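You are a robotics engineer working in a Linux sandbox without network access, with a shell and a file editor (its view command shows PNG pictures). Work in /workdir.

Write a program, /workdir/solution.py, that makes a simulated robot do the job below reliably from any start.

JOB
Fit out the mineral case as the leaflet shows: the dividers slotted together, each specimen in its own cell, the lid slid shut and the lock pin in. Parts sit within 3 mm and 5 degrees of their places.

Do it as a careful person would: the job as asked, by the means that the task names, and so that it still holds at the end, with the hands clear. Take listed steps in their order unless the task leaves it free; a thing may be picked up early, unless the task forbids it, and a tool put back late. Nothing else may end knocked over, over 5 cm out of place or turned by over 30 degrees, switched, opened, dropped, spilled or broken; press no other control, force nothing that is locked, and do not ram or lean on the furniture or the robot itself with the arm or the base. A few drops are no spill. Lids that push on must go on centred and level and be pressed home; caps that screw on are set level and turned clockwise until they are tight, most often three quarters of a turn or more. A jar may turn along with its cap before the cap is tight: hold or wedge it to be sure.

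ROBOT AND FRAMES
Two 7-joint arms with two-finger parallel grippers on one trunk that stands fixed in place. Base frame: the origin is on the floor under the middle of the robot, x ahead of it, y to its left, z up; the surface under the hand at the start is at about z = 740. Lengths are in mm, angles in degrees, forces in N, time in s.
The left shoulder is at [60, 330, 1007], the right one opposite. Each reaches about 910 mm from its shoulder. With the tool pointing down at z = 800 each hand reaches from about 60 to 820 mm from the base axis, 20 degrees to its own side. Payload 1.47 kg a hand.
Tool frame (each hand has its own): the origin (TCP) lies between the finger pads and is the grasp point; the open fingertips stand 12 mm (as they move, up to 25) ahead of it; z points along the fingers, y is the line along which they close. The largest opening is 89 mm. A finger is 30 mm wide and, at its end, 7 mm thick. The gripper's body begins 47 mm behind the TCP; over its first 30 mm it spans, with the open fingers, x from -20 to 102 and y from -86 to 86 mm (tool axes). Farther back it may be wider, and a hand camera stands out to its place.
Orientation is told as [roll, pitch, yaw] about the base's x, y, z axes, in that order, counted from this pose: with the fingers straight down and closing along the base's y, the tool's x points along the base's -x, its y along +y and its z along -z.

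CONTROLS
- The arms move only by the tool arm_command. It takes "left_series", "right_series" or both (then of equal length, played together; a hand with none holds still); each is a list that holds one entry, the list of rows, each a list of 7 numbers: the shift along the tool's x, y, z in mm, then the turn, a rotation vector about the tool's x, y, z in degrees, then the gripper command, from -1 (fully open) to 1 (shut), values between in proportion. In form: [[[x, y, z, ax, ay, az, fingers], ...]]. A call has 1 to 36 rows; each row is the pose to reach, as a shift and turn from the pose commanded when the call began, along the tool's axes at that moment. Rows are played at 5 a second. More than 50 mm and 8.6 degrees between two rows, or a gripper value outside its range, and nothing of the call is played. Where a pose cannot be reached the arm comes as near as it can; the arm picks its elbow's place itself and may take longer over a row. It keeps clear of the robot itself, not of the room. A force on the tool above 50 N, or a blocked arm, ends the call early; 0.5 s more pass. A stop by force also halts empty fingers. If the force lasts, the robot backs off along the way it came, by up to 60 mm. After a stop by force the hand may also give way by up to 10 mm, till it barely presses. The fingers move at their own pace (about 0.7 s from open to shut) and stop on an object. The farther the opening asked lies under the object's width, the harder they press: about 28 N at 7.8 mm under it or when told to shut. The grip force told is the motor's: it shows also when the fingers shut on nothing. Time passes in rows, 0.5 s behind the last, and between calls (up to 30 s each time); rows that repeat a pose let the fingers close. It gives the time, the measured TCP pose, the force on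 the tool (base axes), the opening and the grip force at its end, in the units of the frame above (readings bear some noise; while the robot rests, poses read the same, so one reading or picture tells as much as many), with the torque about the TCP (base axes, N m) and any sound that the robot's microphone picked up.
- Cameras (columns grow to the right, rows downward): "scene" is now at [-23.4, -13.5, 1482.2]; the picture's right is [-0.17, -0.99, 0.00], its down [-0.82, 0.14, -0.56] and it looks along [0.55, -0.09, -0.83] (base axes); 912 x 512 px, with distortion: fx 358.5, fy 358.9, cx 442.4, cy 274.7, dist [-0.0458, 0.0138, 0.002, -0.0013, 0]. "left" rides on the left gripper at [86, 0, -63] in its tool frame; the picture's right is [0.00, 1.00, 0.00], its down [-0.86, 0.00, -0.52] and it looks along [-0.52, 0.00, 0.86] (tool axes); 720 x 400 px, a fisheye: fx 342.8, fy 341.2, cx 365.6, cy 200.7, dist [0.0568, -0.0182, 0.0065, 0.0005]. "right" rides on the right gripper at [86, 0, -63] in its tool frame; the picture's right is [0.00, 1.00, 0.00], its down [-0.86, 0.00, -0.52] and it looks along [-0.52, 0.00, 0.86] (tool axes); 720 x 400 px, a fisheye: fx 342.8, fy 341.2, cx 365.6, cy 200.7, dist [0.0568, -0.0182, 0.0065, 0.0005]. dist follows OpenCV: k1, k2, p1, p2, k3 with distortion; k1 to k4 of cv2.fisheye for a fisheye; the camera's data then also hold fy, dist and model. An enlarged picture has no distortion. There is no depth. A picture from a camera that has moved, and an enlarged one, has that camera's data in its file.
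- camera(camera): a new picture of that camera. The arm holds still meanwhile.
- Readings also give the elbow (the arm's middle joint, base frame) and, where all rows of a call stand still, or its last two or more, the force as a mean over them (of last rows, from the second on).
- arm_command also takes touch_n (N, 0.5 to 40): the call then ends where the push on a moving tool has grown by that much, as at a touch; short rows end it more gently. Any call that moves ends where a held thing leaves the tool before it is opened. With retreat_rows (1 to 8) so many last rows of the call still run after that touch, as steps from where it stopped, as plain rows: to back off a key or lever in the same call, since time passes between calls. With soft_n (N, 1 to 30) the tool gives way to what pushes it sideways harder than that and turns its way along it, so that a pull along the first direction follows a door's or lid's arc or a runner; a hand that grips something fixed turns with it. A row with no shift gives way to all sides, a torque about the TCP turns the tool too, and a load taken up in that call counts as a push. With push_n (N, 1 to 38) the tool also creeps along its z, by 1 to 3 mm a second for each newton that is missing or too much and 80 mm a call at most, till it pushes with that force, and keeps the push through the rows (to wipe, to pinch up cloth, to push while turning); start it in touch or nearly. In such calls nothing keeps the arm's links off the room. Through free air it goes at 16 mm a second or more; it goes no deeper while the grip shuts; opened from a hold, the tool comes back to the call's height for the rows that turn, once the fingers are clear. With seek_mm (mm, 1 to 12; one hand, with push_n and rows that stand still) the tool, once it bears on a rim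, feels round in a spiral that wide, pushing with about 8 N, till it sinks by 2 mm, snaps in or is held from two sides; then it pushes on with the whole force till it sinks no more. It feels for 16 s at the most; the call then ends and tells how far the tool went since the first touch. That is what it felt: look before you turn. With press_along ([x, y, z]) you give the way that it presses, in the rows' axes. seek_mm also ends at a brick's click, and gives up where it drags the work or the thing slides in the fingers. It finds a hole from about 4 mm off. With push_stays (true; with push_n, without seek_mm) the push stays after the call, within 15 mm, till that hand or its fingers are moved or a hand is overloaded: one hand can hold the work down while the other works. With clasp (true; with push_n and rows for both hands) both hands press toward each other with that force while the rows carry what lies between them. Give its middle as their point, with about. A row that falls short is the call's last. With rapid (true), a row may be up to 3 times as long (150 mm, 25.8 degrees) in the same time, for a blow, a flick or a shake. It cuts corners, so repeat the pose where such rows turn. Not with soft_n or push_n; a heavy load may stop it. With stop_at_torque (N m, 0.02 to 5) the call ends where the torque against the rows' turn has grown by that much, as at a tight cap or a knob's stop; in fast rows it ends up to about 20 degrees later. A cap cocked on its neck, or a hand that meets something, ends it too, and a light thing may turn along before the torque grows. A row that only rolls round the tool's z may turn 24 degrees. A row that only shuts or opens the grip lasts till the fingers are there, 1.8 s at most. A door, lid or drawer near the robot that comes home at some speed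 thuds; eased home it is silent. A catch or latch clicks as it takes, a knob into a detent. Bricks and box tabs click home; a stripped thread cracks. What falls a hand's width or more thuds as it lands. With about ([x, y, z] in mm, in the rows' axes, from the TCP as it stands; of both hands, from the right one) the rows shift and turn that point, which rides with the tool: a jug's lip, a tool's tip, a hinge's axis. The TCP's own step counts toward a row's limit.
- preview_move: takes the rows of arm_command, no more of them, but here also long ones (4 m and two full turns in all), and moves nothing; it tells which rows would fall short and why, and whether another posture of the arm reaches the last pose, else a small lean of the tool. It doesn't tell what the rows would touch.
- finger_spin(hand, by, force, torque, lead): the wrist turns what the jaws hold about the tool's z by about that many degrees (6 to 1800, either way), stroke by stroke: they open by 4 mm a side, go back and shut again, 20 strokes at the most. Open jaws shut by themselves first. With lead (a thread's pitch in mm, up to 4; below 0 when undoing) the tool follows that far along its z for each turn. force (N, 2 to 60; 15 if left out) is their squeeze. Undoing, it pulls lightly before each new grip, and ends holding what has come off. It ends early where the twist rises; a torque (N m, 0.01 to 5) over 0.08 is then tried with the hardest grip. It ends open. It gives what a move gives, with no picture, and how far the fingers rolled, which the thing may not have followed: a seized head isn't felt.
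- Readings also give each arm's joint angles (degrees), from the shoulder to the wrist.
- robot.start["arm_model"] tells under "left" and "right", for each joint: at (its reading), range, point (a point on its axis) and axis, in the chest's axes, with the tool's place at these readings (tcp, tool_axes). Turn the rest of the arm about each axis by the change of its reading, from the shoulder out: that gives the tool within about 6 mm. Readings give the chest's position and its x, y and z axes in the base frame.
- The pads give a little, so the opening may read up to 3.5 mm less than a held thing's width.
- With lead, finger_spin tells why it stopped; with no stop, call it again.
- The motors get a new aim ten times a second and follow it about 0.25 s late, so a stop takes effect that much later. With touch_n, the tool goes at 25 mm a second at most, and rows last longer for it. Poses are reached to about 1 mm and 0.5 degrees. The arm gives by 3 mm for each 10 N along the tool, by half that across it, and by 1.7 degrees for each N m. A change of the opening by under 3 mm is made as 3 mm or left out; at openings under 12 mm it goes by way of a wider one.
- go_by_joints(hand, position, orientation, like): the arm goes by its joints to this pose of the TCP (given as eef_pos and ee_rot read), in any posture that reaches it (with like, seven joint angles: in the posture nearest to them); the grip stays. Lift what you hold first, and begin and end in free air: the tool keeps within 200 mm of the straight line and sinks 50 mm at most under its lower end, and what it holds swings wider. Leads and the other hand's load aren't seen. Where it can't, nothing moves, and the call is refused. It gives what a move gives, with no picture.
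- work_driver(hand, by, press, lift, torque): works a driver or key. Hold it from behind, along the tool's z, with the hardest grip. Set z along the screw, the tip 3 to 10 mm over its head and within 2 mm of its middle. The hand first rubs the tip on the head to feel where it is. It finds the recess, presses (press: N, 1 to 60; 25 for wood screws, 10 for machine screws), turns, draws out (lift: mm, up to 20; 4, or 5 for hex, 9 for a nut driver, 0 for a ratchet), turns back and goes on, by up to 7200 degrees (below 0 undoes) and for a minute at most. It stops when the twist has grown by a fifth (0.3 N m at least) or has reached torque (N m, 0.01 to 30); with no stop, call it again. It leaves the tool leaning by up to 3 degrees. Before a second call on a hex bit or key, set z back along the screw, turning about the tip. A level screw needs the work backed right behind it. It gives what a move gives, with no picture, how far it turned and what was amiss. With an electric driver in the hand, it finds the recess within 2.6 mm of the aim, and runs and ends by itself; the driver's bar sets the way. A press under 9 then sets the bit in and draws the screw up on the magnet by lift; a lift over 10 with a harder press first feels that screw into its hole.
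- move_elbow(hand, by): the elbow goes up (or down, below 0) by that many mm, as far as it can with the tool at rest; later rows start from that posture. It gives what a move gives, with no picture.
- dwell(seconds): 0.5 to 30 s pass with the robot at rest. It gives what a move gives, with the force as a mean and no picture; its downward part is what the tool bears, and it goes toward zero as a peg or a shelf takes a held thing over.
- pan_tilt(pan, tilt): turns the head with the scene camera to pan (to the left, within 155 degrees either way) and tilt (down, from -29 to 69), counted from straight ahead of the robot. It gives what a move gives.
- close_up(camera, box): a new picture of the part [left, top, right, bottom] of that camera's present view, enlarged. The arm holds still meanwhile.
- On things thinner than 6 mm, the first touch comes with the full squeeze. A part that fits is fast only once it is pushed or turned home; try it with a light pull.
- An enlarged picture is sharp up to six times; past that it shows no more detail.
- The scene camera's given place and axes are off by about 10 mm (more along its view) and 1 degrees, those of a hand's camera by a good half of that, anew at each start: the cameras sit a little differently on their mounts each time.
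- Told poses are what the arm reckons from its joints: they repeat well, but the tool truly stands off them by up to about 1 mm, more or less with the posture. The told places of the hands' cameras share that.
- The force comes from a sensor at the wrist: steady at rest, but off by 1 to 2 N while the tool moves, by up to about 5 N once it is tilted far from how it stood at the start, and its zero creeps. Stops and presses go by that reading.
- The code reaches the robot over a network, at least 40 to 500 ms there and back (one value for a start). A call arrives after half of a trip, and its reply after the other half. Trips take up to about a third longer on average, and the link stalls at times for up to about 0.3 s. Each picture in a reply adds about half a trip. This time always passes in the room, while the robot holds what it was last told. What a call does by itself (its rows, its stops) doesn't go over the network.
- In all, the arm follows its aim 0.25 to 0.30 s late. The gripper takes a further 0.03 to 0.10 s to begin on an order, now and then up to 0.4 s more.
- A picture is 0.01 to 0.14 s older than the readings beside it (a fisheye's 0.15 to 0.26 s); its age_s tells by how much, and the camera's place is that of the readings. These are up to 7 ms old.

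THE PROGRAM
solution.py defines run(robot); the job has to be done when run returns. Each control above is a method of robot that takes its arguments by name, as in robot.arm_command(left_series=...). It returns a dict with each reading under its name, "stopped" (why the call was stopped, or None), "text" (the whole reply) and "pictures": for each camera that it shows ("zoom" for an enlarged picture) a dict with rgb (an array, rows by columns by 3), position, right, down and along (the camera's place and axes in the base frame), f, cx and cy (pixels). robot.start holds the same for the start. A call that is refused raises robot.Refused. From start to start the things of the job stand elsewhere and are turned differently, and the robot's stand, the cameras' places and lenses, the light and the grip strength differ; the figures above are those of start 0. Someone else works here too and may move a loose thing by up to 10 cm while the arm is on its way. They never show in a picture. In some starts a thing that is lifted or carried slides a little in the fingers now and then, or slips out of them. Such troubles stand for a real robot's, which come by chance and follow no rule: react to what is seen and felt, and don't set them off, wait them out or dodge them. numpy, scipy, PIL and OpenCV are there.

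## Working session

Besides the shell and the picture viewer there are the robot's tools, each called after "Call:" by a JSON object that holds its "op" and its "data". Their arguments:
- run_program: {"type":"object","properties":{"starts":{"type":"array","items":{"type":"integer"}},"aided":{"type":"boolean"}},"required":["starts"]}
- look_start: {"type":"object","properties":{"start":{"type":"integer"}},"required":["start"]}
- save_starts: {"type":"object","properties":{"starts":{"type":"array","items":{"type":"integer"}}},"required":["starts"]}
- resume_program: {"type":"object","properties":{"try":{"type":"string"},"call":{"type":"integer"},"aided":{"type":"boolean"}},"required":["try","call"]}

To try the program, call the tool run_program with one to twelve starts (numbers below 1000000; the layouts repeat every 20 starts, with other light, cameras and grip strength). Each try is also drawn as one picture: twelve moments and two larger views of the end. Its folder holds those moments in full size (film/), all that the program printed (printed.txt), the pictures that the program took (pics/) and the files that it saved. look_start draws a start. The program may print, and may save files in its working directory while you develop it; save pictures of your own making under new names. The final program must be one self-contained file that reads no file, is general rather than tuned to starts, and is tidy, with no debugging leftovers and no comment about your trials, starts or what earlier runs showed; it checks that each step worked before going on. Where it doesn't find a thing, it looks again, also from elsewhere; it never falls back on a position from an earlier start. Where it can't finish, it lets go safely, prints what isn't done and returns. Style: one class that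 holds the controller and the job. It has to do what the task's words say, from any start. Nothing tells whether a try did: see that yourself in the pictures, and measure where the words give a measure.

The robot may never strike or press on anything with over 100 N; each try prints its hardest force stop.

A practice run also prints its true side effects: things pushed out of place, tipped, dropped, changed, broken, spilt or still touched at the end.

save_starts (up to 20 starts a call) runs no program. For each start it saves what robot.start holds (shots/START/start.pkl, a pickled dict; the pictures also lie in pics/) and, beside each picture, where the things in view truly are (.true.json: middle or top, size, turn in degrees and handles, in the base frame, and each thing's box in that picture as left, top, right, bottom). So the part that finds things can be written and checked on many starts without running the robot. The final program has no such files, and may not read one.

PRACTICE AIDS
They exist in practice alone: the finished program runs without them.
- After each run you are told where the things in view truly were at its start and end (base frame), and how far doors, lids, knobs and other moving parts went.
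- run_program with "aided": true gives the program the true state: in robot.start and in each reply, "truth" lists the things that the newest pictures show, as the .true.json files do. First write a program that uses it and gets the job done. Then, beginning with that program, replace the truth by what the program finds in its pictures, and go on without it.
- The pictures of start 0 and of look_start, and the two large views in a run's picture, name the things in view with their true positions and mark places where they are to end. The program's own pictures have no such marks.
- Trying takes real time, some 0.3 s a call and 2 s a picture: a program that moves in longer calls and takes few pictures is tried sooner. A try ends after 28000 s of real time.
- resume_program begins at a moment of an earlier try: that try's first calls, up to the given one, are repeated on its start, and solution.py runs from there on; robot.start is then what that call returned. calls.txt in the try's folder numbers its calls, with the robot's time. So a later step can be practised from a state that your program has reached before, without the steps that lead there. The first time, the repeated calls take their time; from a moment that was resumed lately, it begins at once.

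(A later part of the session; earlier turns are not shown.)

```bash
cd /workdir; cat src/00_head.py src/10_init.py src/20_motion.py src/25_hands.py
```

```text
"""Fits out the mineral case: dividers, twelve specimens, sliding lid and lock pin.

Every part is found by fitting a model of its edges to the pictures. The hand cameras are
calibrated on the case, each part is looked at just before it is gripped and again in the
fingers, and each step is checked by touch or sight before the next one begins.

Poses are 4 x 4 matrices in mm, angles are in degrees. A part's frame has its origin on its
underside. The case's x points to the low wall that the lid enters over, its y to the back.
"""
from types import SimpleNamespace

import cv2
import numpy as np
from numpy.linalg import inv, norm
from scipy import fft, ndimage
from scipy.optimize import linear_sum_assignment
from scipy.sparse import csgraph, csr_matrix
from scipy.spatial.transform import Rotation


def rot(axis, angle):
    matrix = np.eye(4)
    matrix[:3, :3] = Rotation.from_euler(axis, angle, degrees=True).as_matrix()
    return matrix


def shift(x, y, z):
    matrix = np.eye(4)
    matrix[:3, 3] = x, y, z
    return matrix


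def nudge(step):
    """The pose for a shift and a rotation vector."""
    matrix = shift(*step[:3])
    matrix[:3, :3] = Rotation.from_rotvec(step[3:6], degrees=True).as_matrix()
    return matrix


def step_of(pose):
    return np.r_[pose[:3, 3], Rotation.from_matrix(pose[:3, :3]).as_rotvec(degrees=True)]


def apply(pose, points):
    return np.asarray(points, float) @ pose[:3, :3].T + pose[:3, 3]


def wrap(angle):
    return (angle + 180.0) % 360.0 - 180.0


def swing_of(pose):
    """The rotation vector that leans the pose's z from the vertical to where it points."""
    axis = np.cross((0.0, 0.0, np.copysign(1.0, pose[2, 2])), pose[:3, 2])
    return axis * tilt_of(pose) / max(norm(axis), 1e-9)


def yaw_of(pose):
    """The turn about the vertical that is left when the lean is taken out."""
    upright = nudge(np.r_[0, 0, 0, -swing_of(pose)]) @ pose
    return np.degrees(np.arctan2(-upright[0, 1], upright[1, 1]))


def tilt_of(pose):
    return np.degrees(np.arccos(np.clip(abs(pose[2, 2]), 0.0, 1.0)))


def flat(x, y, z, yaw):
    return shift(x, y, z) @ rot("z", yaw)


def tool_at(x, y, z, yaw, lean=0.0):
    """The tool pointing down; a positive lean raises the camera's side."""
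    return flat(x, y, z, yaw) @ rot("y", 180.0 + lean)


def grips(x, y, z, turns, leans=(0,)):
    """Tool poses in a part's frame with this point of it 4 mm inside the pads' ends.
    A leaning finger takes it near its lower corner, which so stays off the ground."""
    return [tool_at(x, y, z, turn, lean) @ shift(np.clip(lean / 4.0, -7.5, 7.5), 0, -21)
            for lean in leans for turn in turns]


def corners(x, y, z=0.0):
    return np.array([(a, b, z) for a in x for b in y], float)


TABLE = 740.0
CRUISE = TABLE + 105.0
MAP_X, MAP_Y = np.arange(120.0, 1000.0, 5.0), np.arange(-900.0, 700.0, 5.0)
CARD_SLOPE = 0.5

SHOULDER = {"right": np.array([60.0, -330.0, 1007.0]), "left": np.array([60.0, 330.0, 1007.0])}
HOME = {hand: (tool_at(400, at[1], 1000, 180), (0, -27, 0, 137, 0, 70, 0)) for hand, at in SHOULDER.items()}
PARKED = {"left": (tool_at(200, 640, 1050, 240), (-66, -27, 0, 129, 0, 78, -6)),
          "right": (tool_at(250, -560, 1050, 180), (0, -46, -34, 133, -24, 87, -24))}
WRIST_BACK, WRIST_SIDE, STRETCH, ROLL_LIMIT = 247.0, 76.0, (130.0, 634.0), 160.0
HAND = np.vstack([corners((-15, 15), (-30, 30), 25), corners((-30, 30), (-75, 75), -47),
                  corners((105,), (-30, 30), -47), corners((-50, 50), (-50, 50), -150)])
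CAMERA_MOUNT = shift(86.0, 0.0, -63.0) @ rot("xyz", [-31.1, 0.0, 90.0])
FULL_GAP = 88.8
FINGERTIP = ([0.0, 6.5, 22.0, 44.0, 66.0, 89.0], [24.1, 24.8, 25.2, 23.6, 19.7, 13.0])

FLOOR, LEDGE, RIM = 7.0, 41.0, 51.0
CASE_OUTLINE = corners((-122.5, 122.5), (-92, 92))
PITCH, GRID_X = 54.0, -3.5
HOLE_X, HANDLE_TOP, LID_NOSE = 114.5, 18.0, -117.0
PIN_HEAD, PIN_SHAFT = 14.8, 27.5
PIN_SEAT = shift(HOLE_X, 0.0, LEDGE + HANDLE_TOP) @ rot("y", 90.0)
# The way of the lid's nose into the grooves: x, y, height, dip and skew. One corner goes in first
# and is laid against its wall, which leaves the other one room to follow.
LID_ENTRY = ((135, -5, 5, 1.5, 5), (122.5, -5, 5, 1.5, 5), (122.5, 2.5, 5, 1.5, 5), (111, 1.5, 5, 1.5, 0),
             (111, 0.5, -3, 1.5, 0), (97, 0, -2, 1.2, 0), (80, 0, -1, 0.8, 0), (50, 0, 0, 0.4, 0),
             (20, 0, 0.3, 0.1, 0), (-40, 0, 0.4, 0, 0), (-100, 0, 0.4, 0, 0))
DIVIDER_LENGTH = {"long": 218.0, "short": 164.0}
DIVIDER_HEIGHT, BASE_TOP = 20.0, 6.0
DIVIDER_SEATS = [("long", flat(GRID_X, y * PITCH, FLOOR, 0.0)) for y in (0.5, -0.5)] + [
    ("short", flat(GRID_X + x * PITCH, 0.0, FLOOR, 90.0)) for x in (-1, 0, 1)]
WALL_TOPS = {"long": flat(-10.0, 87.5, RIM, 0.0), "short": flat(-118.0, 0.0, RIM, 90.0)}
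KEY = [["pyrite", "malachite", "quartz", "garnet"],
       ["lapis", "calcite", "obsidian", "sulphur"],
       ["amethyst", "galena", "rhodonite", "amazonite"]]
CELLS = {name: shift(GRID_X + (column - 1.5) * PITCH, (1 - row) * PITCH, FLOOR)
         for row, names in enumerate(KEY) for column, name in enumerate(names)}

# Each mineral's red, green and blue, as logarithms of their ratios to those of its white base.
COLOURS = {"pyrite": (-0.26, -0.48, -1.21), "malachite": (-1.33, -0.45, -0.83), "quartz": (0.13, 0.15, 0.22),
           "garnet": (-0.56, -1.55, -1.5), "lapis": (-0.85, -0.59, 0.06), "calcite": (0.24, -0.03, -0.75),
           "obsidian": (-1.4, -1.4, -1.4), "sulphur": (0.05, -0.03, -1.36), "amethyst": (-0.51, -0.86, -0.2),
           "galena": (-0.9, -0.9, -0.85), "rhodonite": (0.17, -0.25, -0.07), "amazonite": (-0.48, 0.07, 0.08)}

# The labels' capitals are 30 units wide, but for these.
LETTER_WIDTHS = {"I": 16, "M": 39, "P": 25, "S": 23, **dict.fromkeys("GHOQ", 32), **dict.fromkeys("ELT", 28)}

# Grips, the better ones first. A specimen goes into its cell with the fingers closing from front to back.
SQUARE_GRIPS = grips(0, 2, 16, (0, 180))
SPECIMEN_GRIPS = (grips(0, 2, 16, (0, 180), (0, 10, 20, -15, 30)) + grips(0, 2, 16, (90, 270), (0, 10, 20, -15, 30))
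                  + grips(0, 2, 16, range(0, 360, 30), (30, 40)))
DIVIDER_GRIP = {kind: grips(75.0 - length / 2.0, 0, 10, (0,))[0] for kind, length in DIVIDER_LENGTH.items()}
LID_GRIPS = grips(HOLE_X, 0, 10, (-90, 90)) + grips(HOLE_X, 0, 12, (-90, 90), (10, 20, -10))
WALL_GRIPS = grips(-118, 0, RIM - 6, (90, 270)) + [grip for y in (-87.5, 87.5)
                                                   for grip in grips(0, y, RIM - 6, (0, 180))]
PIN_GRIPS = grips(-7, 0, -1, (180, 0))
LEANING_PIN_GRIP = tool_at(-7, 0, 0, 180, 50) @ shift(9, 0, -17)

# Ways to turn a colour into one value in which a part is brighter than what lies round it.
SHADES = {"wood on red": lambda tone: tone[..., 1], "wood on green": lambda tone: tone[..., 0] - tone[..., 1],
          "brass": lambda tone: 2.0 * (tone[..., 1] - tone[..., 2]),
          "white": lambda tone: 2.5 * tone.min(-1) - 1.5 * tone.max(-1)}

# How far a fit may move a pose: shifts along and turns about the part's own axes.
ON_TABLE = (10.0, 10.0, 0.0, 0.0, 0.0, 10.0)
NEARLY_LEVEL = (10.0, 10.0, 10.0, 1.0, 1.0, 10.0)
FLAT_ON_TABLE = (10.0, 10.0, 1.5, 0.0, 0.0, 10.0)


class MineralCaseJob:
    """The controller of both arms and the job that it does with them."""

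    def __init__(self, robot):
        self.robot = robot
        self.reading = robot.start
        self.aim = {hand: self.told_pose(hand) for hand in SHOULDER}
        self.grip = {hand: self.gap(hand) for hand in SHOULDER}
        self.lens = dict(robot.start["pictures"])
        self.correction = {camera: np.zeros(7) for camera in ("scene", "left", "right")}
        self.models = {"lid": self.lid_model(True), "lid in grooves": self.lid_model(False), "pin": self.pin_model(),
                       "base": self.specimen_model(False), "specimen": self.specimen_model(True),
                       "long": self.divider_model("long"), "short": self.divider_model("short")}
        self.words = {name: self.word_shape(self.printed(name)) for name in CELLS}
        self.active = None
        self.load = None
        self.occupied = self.to_cards = None
        self.case = None
        self.loose = {}
        self.seated = []
        self.filled = []
        self.lid_on = self.pin_in = False

    @staticmethod
    def require(condition, complaint):
        if not condition:
            raise RuntimeError(complaint)

    # ---------------------------------------------------------------- motion

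    def told_pose(self, hand):
        return (shift(*self.reading[f"{hand}_eef_pos"]) @ rot("xyz", self.reading[f"{hand}_ee_rot"])
                @ rot("y", 180.0))

    def gap(self, hand):
        return self.reading[f"{hand}_finger_gap"]

    def force(self, hand):
        return np.array(self.reading.get(f"{hand}_mean force", self.reading[f"{hand}_force"]))

    @staticmethod
    def fingertip(gap):
        """How far the fingertips stand ahead of the TCP at this opening."""
        return float(np.interp(gap, *FINGERTIP))

    def play(self, hand, poses, gap=None, **options):
        """Sends the poses as rows. Tells whether all of them were reached."""
        if gap is not None:
            self.grip[hand] = gap
        fingers = float(np.clip(1.0 - 2.0 * self.grip[hand] / FULL_GAP, -1.0, 1.0))
        for first in range(0, len(poses), 36):
            batch = poses[first:first + 36]
            origin = inv(self.aim[hand])
            rows = [[*map(float, step_of(origin @ pose)), fingers] for pose in batch]
            self.reading = self.robot.arm_command(**{f"{hand}_series": [rows]}, **options)
            miss = step_of(inv(batch[-1]) @ self.told_pose(hand))
            short = bool(self.reading["stopped"]) or "out of reach" in self.reading["text"]
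            adrift = norm(miss[:3]) > 8.0 or norm(miss[3:]) > 4.0
            self.aim[hand] = self.told_pose(hand) if short or adrift or "push_n" in options else batch[-1]
            if short or (adrift and "push_n" not in options):
                return False
        return True

    @staticmethod
    def between(start, end, stride, turn=7.0):
        """Evenly spaced poses on the straight way from one pose to another."""
        way = step_of(inv(start) @ end)
        count = int(np.ceil(max(norm(way[:3]) / stride, norm(way[3:]) / turn, 1.0)))
        return [start @ nudge(way * k / count) for k in range(1, count + 1)]

    def move(self, hand, *goals, stride=30.0, turn=7.0, gap=None, **options):
        """Goes through the goals on straight lines."""
        poses = [self.aim[hand]]
        for goal in goals:
            poses += self.between(poses[-1], goal, stride, turn)
        return self.play(hand, poses[1:], gap, **options)

    def set_gap(self, hand, gap):
        self.play(hand, [self.aim[hand]] * 3, gap)
        return self.gap(hand)

    def rest(self, seconds=0.5):
        self.reading = self.robot.dwell(seconds=seconds)

    @staticmethod
    def bearing(hand, pose):
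        offset = pose[:2, 3] - SHOULDER[hand][:2]
        return np.degrees(np.arctan2(offset[1], offset[0]))

    def roll(self, hand, pose):
        """The last joint's angle with the elbow up; it cannot pass through 180."""
        return wrap(180.0 - yaw_of(pose) + self.bearing(hand, pose))

    def sweep(self, hand, start, end, stride):
        """Like between, but the tool leans and turns separately, the way round that the last joint allows."""
        turn = (self.bearing(hand, end) - self.roll(hand, end)
                - self.bearing(hand, start) + self.roll(hand, start))
        way, lean = end[:3, 3] - start[:3, 3], swing_of(end) - swing_of(start)
        count = int(np.ceil(max(norm(way) / stride, (abs(turn) + norm(lean)) / 8.0, 1.0)))
        return [nudge(np.r_[start[:3, 3] + way * part, swing_of(start) + lean * part])
                @ tool_at(0, 0, 0, yaw_of(start) + turn * part) for part in np.arange(1, count + 1) / count]

    def go_by_joints(self, hand, pose, like):
        angles = Rotation.from_matrix((pose @ rot("y", 180.0))[:3, :3]).as_euler("xyz", degrees=True)
        self.reading = self.robot.go_by_joints(hand=hand, position=pose[:3, 3].tolist(),
                                               orientation=angles.tolist(), like=list(like))
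        self.aim[hand] = self.told_pose(hand)

    def travel(self, hand, goal, height, gap=None, stride=45.0):
        """Goes up to that height of the TCP if it is lower, across, and down to the goal."""
        start = self.aim[hand]
        up, over = (shift(0, 0, max(0.0, height - pose[2, 3])) @ pose for pose in (start, goal))
        poses = self.between(start, up, 25.0) if up[2, 3] > start[2, 3] + 1.0 else []
        poses += self.sweep(hand, up, over, stride)
        if over[2, 3] > goal[2, 3] + 1.0:
            poses += self.between(over, goal, 25.0)
        if self.play(hand, poses, gap):
            return True
        return not self.reading["stopped"] and norm((goal - self.aim[hand])[:3, 3]) < 25.0 and self.move(hand, goal)

    def feel(self, hand, goal, force, stride=2.5):
        """Goes slowly toward the goal till it touches. Returns how far from it the tool stands."""
        self.move(hand, goal, stride=stride, touch_n=force)
        return norm(goal[:3, 3] - self.aim[hand][:3, 3])

    # ---------------------------------------------------------------- what the hands can do, and doing it

    def usable(self, hand, pose, spare=0.0):
        """Whether the arm reaches this pose with its elbow up, and the hand stays off the cards."""
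        wrist = apply(pose, (0, 0, -WRIST_BACK)) - SHOULDER[hand]
        along = wrist @ pose[:3, 2]
        stretch = np.hypot(along, norm(wrist - along * pose[:3, 2]) - WRIST_SIDE)
        return (STRETCH[0] + spare < stretch < STRETCH[1] - spare
                and abs(self.roll(hand, pose)) < ROLL_LIMIT - spare / 2.0
                and self.clear_of_cards(apply(pose, HAND), 5.0 + spare))

    def choose(self, options, poses, hands=tuple(SHOULDER), spare=0.0):
        """The first grip with which a hand can hold a part at all these poses, and that hand."""
        for grip in options:
            for hand in hands:
                if all(self.usable(hand, pose @ grip, spare) for pose in poses):
                    return hand, grip
        return None

    def viewpoint(self, hand, point, distance, turn=0.0, side=0.0):
        """A pose from which the hand's camera sees the point; the tool leans if the point is far."""
        target = shift(*point)
        for lean in (0, 10, 20, 30, 40, -15):
            pose = (target @ tool_at(0, 0, 0, 180.0 + self.bearing(hand, target), lean)
                    @ rot("z", turn) @ shift(0, side, -distance))
            if self.usable(hand, pose):
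                return pose
        return None

    def park(self):
        """Takes the working arm out of the scene camera's view of the table."""
        if self.active:
            self.travel(self.active, HOME[self.active][0], CRUISE)
            self.go_by_joints(self.active, *PARKED[self.active])
            self.active = None

    def use(self, hand):
        """One arm works at a time; the other one is parked."""
        if hand != self.active:
            self.park()
            self.map_table()
            self.go_by_joints(hand, *HOME[hand])
            self.active = hand

    def go(self, hand, pose, gap=None):
        """Takes the empty hand there; if the straight way is too far out, by way of its home."""
        self.use(hand)
        if not self.travel(hand, pose, CRUISE, gap):
            self.travel(hand, HOME[hand][0], CRUISE)
            self.require(self.travel(hand, pose, CRUISE), f"the {hand} hand did not get there")

    def grasp(self, hand, pose, widths, opening, slack=3.0):
        """Comes in along the fingers and shuts them on something within these widths."""
        self.move(hand, pose @ shift(0, 0, -25))
        short = self.feel(hand, pose, 5.0, 4.0)
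        self.require(short < slack, "the fingers met something on their way down")
        if short > 0.1:
            self.move(hand, self.aim[hand] @ shift(0, 0, -1))
        self.shut(hand, widths, opening)

    def shut(self, hand, widths, opening):
        self.load = SimpleNamespace(origin=self.aim[hand], opening=opening)
        self.require(widths[0] < self.set_gap(hand, 0.0) < widths[1], "the fingers missed it")

    def lift(self, hand, height=25.0):
        self.require(self.move(hand, self.aim[hand] @ shift(0, 0, -height), stride=7.0), "it was lost as it was lifted")

    def carry(self, hand, pose):
        self.require(self.travel(hand, pose, CRUISE, stride=30.0) and self.gap(hand) > 1.5, "it was lost on the way")

    def release(self, hand, gap, retreat=60.0):
        self.set_gap(hand, gap)
        self.load = None
        start = self.aim[hand]
        self.play(hand, self.between(start, start @ shift(0, 0, -24), 8.0)
                  + self.between(start @ shift(0, 0, -24), start @ shift(0, 0, -retreat), 25.0))

    def set_down(self, hand, pose):
        """Carries the load to this pose of the tool and leaves it there, if it bears on the table."""
        self.carry(hand, pose @ shift(0, 0, -45))
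        self.feel(hand, pose @ shift(0, 0, -8), 4.0, 4.0)
        self.require(self.feel(hand, shift(0, 0, -2) @ pose, 3.0) < 20.0, "its place on the table is taken")
        self.release(hand, self.load.opening)
```

```bash
cd /workdir; cat src/30_camera.py src/40_models.py src/50_fit.py
```

```text
    # ---------------------------------------------------------------- cameras

    def view_of(self, camera, picture):
        axes = np.array([picture["right"], picture["down"], picture["along"]], float).T
        told = shift(*picture["position"])
        told[:3, :3] = Rotation.from_matrix(axes).as_matrix()
        rgb = np.asarray(picture["rgb"], np.float32)
        view = SimpleNamespace(
            camera=camera, told=told, rgb=rgb, tone=cv2.GaussianBlur(np.sqrt(rgb + 4.0), (0, 0), 0.9),
            focal=np.array([picture["f"], picture.get("fy", picture["f"])]),
            centre=np.array([picture["cx"], picture["cy"]]),
            model=picture.get("model"), dist=picture.get("dist"), tool=None, gap=None)
        if camera != "scene":
            view.tool, view.gap = told @ inv(CAMERA_MOUNT), self.gap(camera)
        return view

    def look(self, camera, points=None, margin=12.0):
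        """A new picture; with points, a close-up that holds them. A hand first comes to rest."""
        if camera != "scene":
            self.rest()
        if points is None:
            picture = self.robot.camera(camera=camera)["pictures"][camera]
        else:
            whole = self.view_of(camera, self.lens[camera])
            if camera != "scene":
                whole.told = self.aim[camera] @ CAMERA_MOUNT
            pixels = self.project(whole, points)
            size = np.array(whole.rgb.shape[1::-1], float) - 1.0
            low = np.clip(pixels.min(0) - margin, 0.0, size - 60.0)
            high = np.clip(pixels.max(0) + margin, low + 60.0, size)
            picture = self.robot.close_up(camera=camera, box=[*map(float, low), *map(float, high)])
            picture = picture["pictures"]["zoom"]
        view = self.view_of(camera, picture)
        if camera != "scene" and norm(self.force(camera)) < 4.0:
            self.aim[camera] = view.tool
        return view

    def eye(self, view, correction=None):
        correction = self.correction[view.camera] if correction is None else correction
        return view.told @ nudge(correction)

    def project(self, view, points, correction=None):
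        correction = self.correction[view.camera] if correction is None else correction
        x, y, z = np.moveaxis(apply(inv(self.eye(view, correction)), points), -1, 0)
        if view.model == "fisheye":
            radius = np.hypot(x, y) + 1e-9
            angle = np.arctan2(radius, z)
            scale = angle * np.polyval([*view.dist[::-1], 1.0], angle ** 2) / radius
            x, y = x * scale, y * scale
        else:
            z = np.maximum(z, 1e-3)
            x, y = x / z, y / z
            if view.model:
                k1, k2, p1, p2, k3 = view.dist
                r2 = x * x + y * y
                scale = np.polyval([k3, k2, k1, 1.0], r2)
                x, y = (x * scale + 2 * p1 * x * y + p2 * (r2 + 2 * x * x),
                        y * scale + 2 * p2 * x * y + p1 * (r2 + 2 * y * y))
        return np.stack([x, y], -1) * view.focal * (1.0 + correction[6] / 100.0) + view.centre

    def sample(self, view, points, image=None):
        """The picture's values at a 2-d array of points, and which of them it shows."""
        pixels = self.project(view, points).astype(np.float32)
        image = view.rgb if image is None else image
        values = cv2.remap(image, pixels[..., 0], pixels[..., 1], cv2.INTER_LINEAR,
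                           borderMode=cv2.BORDER_REPLICATE)
        return values, self.shows(view, points, pixels)

    def shows(self, view, points, pixels, border=3.0):
        size = np.array(view.rgb.shape[1::-1])
        shown = ((pixels > border) & (pixels < size - 1 - border)).all(-1)
        if view.tool is not None:
            to_tool = inv(view.tool)
            shown[shown] = ~self.hidden(apply(to_tool, points[shown]), apply(to_tool, self.eye(view)[:3, 3]),
                                        self.finger_boxes(view.gap), -1.0)
        return shown

    def finger_boxes(self, gap):
        tip, half = self.fingertip(gap), gap / 2.0
        boxes = [(-20, 20, -55, 55, -120, -47)]
        for side in (-1, 1):
            boxes += [(-15, 15, side * half, side * (half + 12), tip - 42, tip),
                      (-15, 15, side * (half + 3), side * (half + 50), -60, tip - 42)]
        return boxes

    @staticmethod
    def hidden(points, eye, boxes, shrink=0.5):
        """Which points have one of the boxes between them and the eye."""
        blocked = np.zeros(len(points), bool)
        rate = 1.0 / (eye - points + 1e-9)
        for box in np.array(boxes, float).reshape(-1, 3, 2):
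            first, second = (box.min(1) + shrink - points) * rate, (box.max(1) - shrink - points) * rate
            enter, leave = np.minimum(first, second).max(1), np.maximum(first, second).min(1)
            blocked |= (leave > np.maximum(enter, 0.0)) & (enter < 1.0)
        return blocked

    @staticmethod
    def lattice(pose, xs, ys, z=0.0):
        x, y = np.meshgrid(xs, ys)
        return apply(pose, np.stack([x, y, np.full_like(x, z, float)], -1))

    # ---------------------------------------------------------------- edge models of the parts

    @staticmethod
    def edge_model(edges, boxes, shade=None, turned=False):
        """Samples edges (start, end, spacing, and perhaps the side from which alone it counts).
        With a shade, the part is taken to be the brighter side in it, which lies to the
        left of each edge as seen from above."""
        points, along, facing, index = [], [], [], []
        for number, (start, end, spacing, *side) in enumerate(edges):
            start, way = np.array(start, float), np.subtract(end, start)
            count = max(1, round(norm(way) / spacing))
            points.append(start + np.outer((np.arange(count) + 0.5) / count, way))
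            along += [way / norm(way)] * count
            facing += [side[0] if side else np.zeros(3)] * count
            index += [number] * count
        return SimpleNamespace(points=np.vstack(points), along=np.array(along), facing=np.array(facing),
                               index=np.array(index), boxes=boxes, shade=shade, turned=turned)

    @staticmethod
    def outline(edges, bottom):
        """Turns top edges into the silhouette of a slab: where its side shows, the bottom edge counts."""
        both = []
        for start, end, spacing in edges:
            outward = np.cross(np.subtract(end, start), (0, 0, 1))
            both += [(start, end, spacing, -outward), ((*start[:2], bottom), (*end[:2], bottom), spacing, outward)]
        return both

    @staticmethod
    def rectangle(x0, x1, y0, y1, z, spacing, inset=0.0):
        return [((x0 + inset, y0, z), (x1 - inset, y0, z), spacing),
                ((x1, y0 + inset, z), (x1, y1 - inset, z), spacing),
                ((x1 - inset, y1, z), (x0 + inset, y1, z), spacing),
                ((x0, y1 - inset, z), (x0, y0 + inset, z), spacing)]

    def case_model(self):
        """The case with what has been put into it so far."""
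        top = FLOOR + DIVIDER_HEIGHT
        edges = [((-122.5, -89, RIM), (-122.5, 89, RIM), 5), ((-113.5, -80, RIM), (-113.5, 80, RIM), 5)]
        boxes = [(-122.5, -113.5, -92, 92, 0, RIM), (106.5, 122.5, -92, 92, 0, LEDGE)]
        for side in (-1, 1):
            edges += [((-120, side * 92, RIM), (120, side * 92, RIM), 5),
                      ((-111, side * 83, RIM), (102, side * 83, RIM), 5)]
            boxes += [(-122.5, 122.5, side * 83, side * 92, 0, LEDGE), (-122.5, 122.5, side * 87, side * 92, 0, RIM),
                      (-122.5, 105, side * 83, side * 92, 46, RIM)]
        for kind, seat in (DIVIDER_SEATS[k] for k in self.seated):
            half = DIVIDER_LENGTH[kind] / 2.0
            edges += [(apply(seat, (x - 20, y, DIVIDER_HEIGHT)), apply(seat, (x + 20, y, DIVIDER_HEIGHT)), 8)
                      for x in np.arange(28.0 - half, half, PITCH) for y in (-2, 2)]
            boxes.append(apply(seat, [(-half, -2, 0), (half, 2, DIVIDER_HEIGHT)]).T.ravel())
        if self.lid_on:
            return self.edge_model(edges, boxes + [(106.5, 122.5, -86, 86, LEDGE, LEDGE + HANDLE_TOP)])
        edges += [((x, -80, LEDGE), (x, 80, LEDGE), 4) for x in (106.5, 122.5)]
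        edges += self.rectangle(HOLE_X - 2.8, HOLE_X + 2.8, -2.8, 2.8, LEDGE, 1.2, 1.0)
        for name, cell in CELLS.items():
            x, y = cell[:2, 3]
            if name in self.filled:
                boxes += [(x - 25, x + 25, y - 25, y + 25, 0, FLOOR + BASE_TOP), (x - 14, x + 14, y - 12, y + 16, 0, 35)]
            for turn in (0, 90, 180, 270):
                side = flat(x, y, 0.0, turn)
                beyond = apply(side, (PITCH, 0, 0))
                if abs(beyond[0] - GRID_X) > 100 or abs(beyond[1]) > 80:
                    edges += [(apply(side, (out, -19, z)), apply(side, (out, 19, z)), 5)
                              for out, z in ((25, FLOOR), (29, top))]
                    boxes.append(apply(side, [(25, -25, 0), (29, 25, top - 4)]).T.ravel())
        return self.edge_model(edges, boxes)

    def lid_model(self, loose):
        """The lid; in the grooves its outer edges are covered."""
        edges = [((-99.7, -67, 4), (-99.7, 67, 4), 5)] + [((-117, -80, 3), (-117, 80, 3), 5)] * loose
        edges += self.rectangle(106.5, 122.5, -86, 86, HANDLE_TOP, 3, 2)
        edges += self.rectangle(HOLE_X - 2.6, HOLE_X + 2.6, -2.6, 2.6, HANDLE_TOP, 0.4, 2.0)
        edges += [((-98, y, 4), (104, y, 4), 5) for y in [-69.3, 69.3] + [-86, 86] * loose]
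        return self.edge_model(edges, [(106.5, 122.5, -86, 86, 0, HANDLE_TOP)])

    def divider_model(self, kind):
        half, top = DIVIDER_LENGTH[kind] / 2.0, DIVIDER_HEIGHT
        stops = [-half, -58, -50, -4, 4, 50, 58, half] if kind == "long" else [-half, half]
        edges = []
        for start, end in zip(stops[::2], stops[1::2]):
            edges += [((start + 1, -2, top), (end - 1, -2, top), 3), ((end - 1, 2, top), (start + 1, 2, top), 3)]
            for x, side in ((start, -1), (end, 1)):
                edges.append(((x, -0.8 * side, top), (x, 0.8 * side, top), 0.2 if abs(x) == half else 0.5))
        return self.edge_model(edges, [(-half, half, -2, 2, 0, top)], shade=SHADES["wood on red"])

    def specimen_model(self, with_label):
        edges = self.outline(self.rectangle(-23.5, 23.5, -23.5, 23.5, BASE_TOP, 1.2, 1.0), 2.0)
        if with_label:
            label = self.rectangle(-18.0, 18.0, -22.1, -15.9, BASE_TOP + 0.5, 0.0, 0.7)
            edges += [(start, end, spacing) for (start, end, _), spacing in zip(label, (2.0, 0.3, 2.0, 0.3))]
        return self.edge_model(edges, [(-12, 12, -12, 12, BASE_TOP, 26)], shade=SHADES["white"])

    def pin_model(self):
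        profile = [(-14.8, 0.0), (-14.0, 3.5), (-12.0, 7.0), (-0.5, 7.0), (0.5, 2.25), (23.5, 2.25), (27.5, 1.0), (27.6, 0.0)]
        edges = []
        for (x0, r0), (x1, r1), spacing in zip(profile, profile[1:], (2, 2, 0.7, 2, 0.8, 0.5, 0.4)):
            edges += [((x0, -r0, 0), (x1, -r1, 0), spacing), ((x1, r1, 0), (x0, r0, 0), spacing)]
        return self.edge_model(edges, [], shade=SHADES["brass"], turned=True)

    # ---------------------------------------------------------------- fitting models to pictures

    def in_sight(self, model, eye):
        """Which of a model's points count for an eye at this place in the model's frame."""
        return (((eye - model.points) * model.facing).sum(1) >= 0.0) & ~self.hidden(model.points, eye, model.boxes)

    def match_edges(self, view, model, pose, reach):
        """For each model point in sight, the likeliest edge within reach (mm) across it."""
        eye = apply(inv(pose), self.eye(view)[:3, 3])
        to_eye = rot("x", np.degrees(np.arctan2(-eye[1], eye[2])) if model.turned else 0.0)
        points = apply(to_eye, model.points)
        pixels = self.project(view, apply(pose, points))
        keep = self.shows(view, apply(pose, points), pixels, 6.0) & self.in_sight(model, eye)
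        if keep.sum() < 4:
            return None
        points, pixels = points[keep], pixels[keep]
        tangent = self.project(view, apply(pose, points + 0.5 * apply(to_eye, model.along[keep]))) - pixels
        tangent /= norm(tangent, axis=1)[:, None] + 1e-9
        normal = np.c_[tangent[:, 1], -tangent[:, 0]]
        scale = view.focal[0] / norm(points - eye, axis=1)
        span = reach * scale.mean() + 1.5
        offsets = np.arange(-np.ceil(span) - 1.0, np.ceil(span) + 1.1, 0.5)
        profile = 0.0
        for along in np.linspace(-1.0, 1.0, 3) * np.clip(0.6 * scale.mean(), 1.0, 3.0):
            at = (pixels[:, None] + offsets[:, None] * normal[:, None] + along * tangent[:, None]).astype(np.float32)
            profile = profile + cv2.remap(view.tone, at[..., 0], at[..., 1], cv2.INTER_CUBIC,
                                          borderMode=cv2.BORDER_REPLICATE) / 3.0
        if model.shade:
            profile = model.shade(profile)
        change, offsets = profile[:, 2:] - profile[:, :-2], offsets[1:-1]
        strength = change if model.shade else norm(change, axis=-1)
        peaks = (strength[:, 1:-1] >= strength[:, 2:]) & (strength[:, 1:-1] > strength[:, :-2])
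        merit = peaks * strength[:, 1:-1] * np.exp(-0.5 * (offsets[1:-1] / (0.7 * span)) ** 2)
        rows, best = np.arange(len(merit)), merit.argmax(1) + 1
        before, at_peak, after = (strength[rows, best + k] for k in (-1, 0, 1))
        offset = offsets[best] + 0.25 * np.clip((before - after) / np.minimum(before - 2 * at_peak + after, -1e-6), -2, 2)
        found = peaks.any(1) & (at_peak > max(0.15, 2.0 * np.percentile(abs(strength), 25)))
        return SimpleNamespace(view=view, points=points, index=model.index[keep], normal=normal,
                               pixels=pixels + normal * offset[:, None], scale=scale, found=found)

    def misses(self, match, pose, correction=None):
        """The distances in mm from the model's edges to the matched ones."""
        off = self.project(match.view, apply(pose, match.points), correction) - match.pixels
        return (off * match.normal).sum(1) / match.scale

    @staticmethod
    def solve(residuals, values, spread, weight, tolerance):
        """Robust Gauss-Newton steps; spread says how far each value is expected to be from zero."""
        spread = np.asarray(spread, float)
        free = np.flatnonzero(spread)
        values, error = values.copy(), residuals(values)
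        slopes = np.stack([(residuals(values + 0.01 * np.eye(len(values))[k]) - error) / 0.01 for k in free], 1)
        stiffness = (0.3 / spread[free]) ** 2
        for _ in range(8):
            weighted = slopes.T * weight / (1.0 + (error / tolerance) ** 2)
            step = np.linalg.solve(weighted @ slopes + np.diag(stiffness), -weighted @ error - stiffness * values[free])
            values[free] += step
            error = error + slopes @ step
        return values

    def track(self, model, pose, views, spread=ON_TABLE, reach=3.0, pivot=(0.0, 0.0, 0.0)):
        """Pulls a pose onto the pictures' edges. Its score is the share of points that then agree."""
        def moved(values):
            return pose @ shift(*pivot) @ nudge(values) @ shift(*np.negative(pivot))

        values = np.zeros(6)
        for distance in (reach, 0.7 * reach, 0.5 * reach, 1.0, 0.7):
            matches = [match for view in views if (match := self.match_edges(view, model, moved(values), distance))]
            if not matches:
                return SimpleNamespace(pose=pose, score=0.0, seen=0, agree=np.zeros(0, bool), index=np.zeros(0, int))
            found = np.concatenate([match.found for match in matches])
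            values = self.solve(lambda trial: np.concatenate([self.misses(match, moved(trial)) for match in matches]),
                                values, spread, found, 0.25 * distance)
        agree = np.concatenate([match.found & (abs(self.misses(match, moved(values))) < 0.3 + 0.5 / match.scale)
                                for match in matches])
        return SimpleNamespace(pose=moved(values), score=agree.mean(), seen=len(agree), agree=agree,
                               index=np.concatenate([match.index for match in matches]))

    def edge_field(self, views, points, cell, shade):
        """Edge directions on a lattice as complex numbers: of the gradient if a shade is given,
        else at twice its angle, which leaves out which side is the brighter."""
        total, count = 0.0, 0.0
        for view in views:
            blur = 0.4 * cell * view.focal[0] / norm(points.mean((0, 1)) - view.told[:3, 3])
            tone, shown = self.sample(view, points, cv2.GaussianBlur(view.tone, (0, 0), max(blur, 0.3)))
            tone = shade(tone) if shade else tone
            field = (cv2.Sobel(tone, cv2.CV_32F, 1, 0) + 1j * cv2.Sobel(tone, cv2.CV_32F, 0, 1)) / 8.0
            if shade:
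                field /= abs(field) + 0.35
            else:
                field = (field ** 2).sum(-1)
                field /= abs(field) + 0.06
            total, count = total + field * shown, count + shown
        return (total / np.maximum(count, 1)).astype(np.complex64)

    def search(self, model, views, frame, span, yaws, cell, count=1, apart=6.0):
        """The poses in the frame's xy plane, within span of its origin, where the model's level
        edges correlate best with the pictures; the best comes first."""
        level = abs(model.along[:, 2]) < 0.1
        spots = model.points[level, 0] + 1j * model.points[level, 1]
        across = 1j * (model.along[level, 0] + 1j * model.along[level, 1])
        heights = np.round(model.points[level, 2] / 2.0)
        extent = np.broadcast_to(span, 2)
        size = [fft.next_fast_len(int(2 * (half + abs(spots).max()) / cell) + 4) for half in extent]
        xs, ys = ((np.arange(n) - n // 2) * cell for n in size)
        layers = [(chosen, fft.fft2(self.edge_field(
            views, self.lattice(frame, xs, ys, model.points[level, 2][chosen].mean()), cell, model.shade)))
            for chosen in (heights == height for height in np.unique(heights))]
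        inside = (abs(xs) <= extent[0]) & (abs(ys) <= extent[1])[:, None]
        power = 1 if model.shade else 2
        candidates = []
        for yaw in yaws:
            turn, spectrum = np.exp(1j * np.radians(yaw)), 0.0
            shown = self.in_sight(model, apply(inv(frame @ rot("z", yaw)), self.eye(views[0])[:3, 3]))[level]
            for layer, field in layers:
                chosen = layer & shown
                at = spots[chosen] * turn / cell
                template = np.zeros(field.shape, np.complex64)
                np.add.at(template, (np.round(at.imag).astype(int), np.round(at.real).astype(int)),
                          (across[chosen] * turn) ** power)
                spectrum = spectrum + field * fft.fft2(template).conj()
            score = np.where(inside, fft.ifft2(spectrum).real / shown.sum(), -1.0).astype(np.float32)
            rows, columns = np.nonzero(inside & (score >= cv2.dilate(score, np.ones((5, 5), np.uint8))))
            best = np.argsort(-score[rows, columns])[:count]
            candidates += [(score[r, c], xs[c] + 1j * ys[r], turn) for r, c in zip(rows[best], columns[best])]
        kept = []
        for score, place, turn in sorted(candidates, key=lambda candidate: -candidate[0]):
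            if all(abs(place - other) + abs(turn - other_turn) * abs(spots).max() > apart for _, other, other_turn in kept):
                kept.append((score, place, turn))
                if len(kept) == count:
                    break
        return [SimpleNamespace(pose=frame @ flat(place.real, place.imag, 0.0, np.angle(turn, deg=True)), match=score)
                for score, place, turn in kept]

    def find(self, model, views, frame, span, yaws, cell, tries=4, spread=ON_TABLE):
        """The best fit that tracking makes of the search's best candidates."""
        fits = [self.track(model, candidate.pose, views, spread, reach=2.5 * max(cell, 1.0))
                for candidate in self.search(model, views, frame, span, yaws, cell, tries)]
        return max(fits, key=lambda fit: fit.score - 5.0 / (fit.seen + 1))

    def adjust_camera(self, camera, model, pose, sightings, pose_spread, camera_spread):
        """Corrects a camera's mount and focal length, and the model's pose, so that all views agree.
        A sighting is a view with the model's fit to that view alone."""
        values = np.r_[np.zeros(6), self.correction[camera]]
        matches = [self.match_edges(view, model, fit.pose, 0.8) for view, fit in sightings]
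        for tolerance in (8.0, 2.0, 0.6, 0.3, 0.3):
            values = self.solve(
                lambda trial: np.concatenate([self.misses(match, pose @ nudge(trial), trial[6:]) for match in matches]),
                values, np.r_[pose_spread, camera_spread], np.concatenate([match.found for match in matches]), tolerance)
        self.correction[camera] = values[6:]
        return pose @ nudge(values)
```

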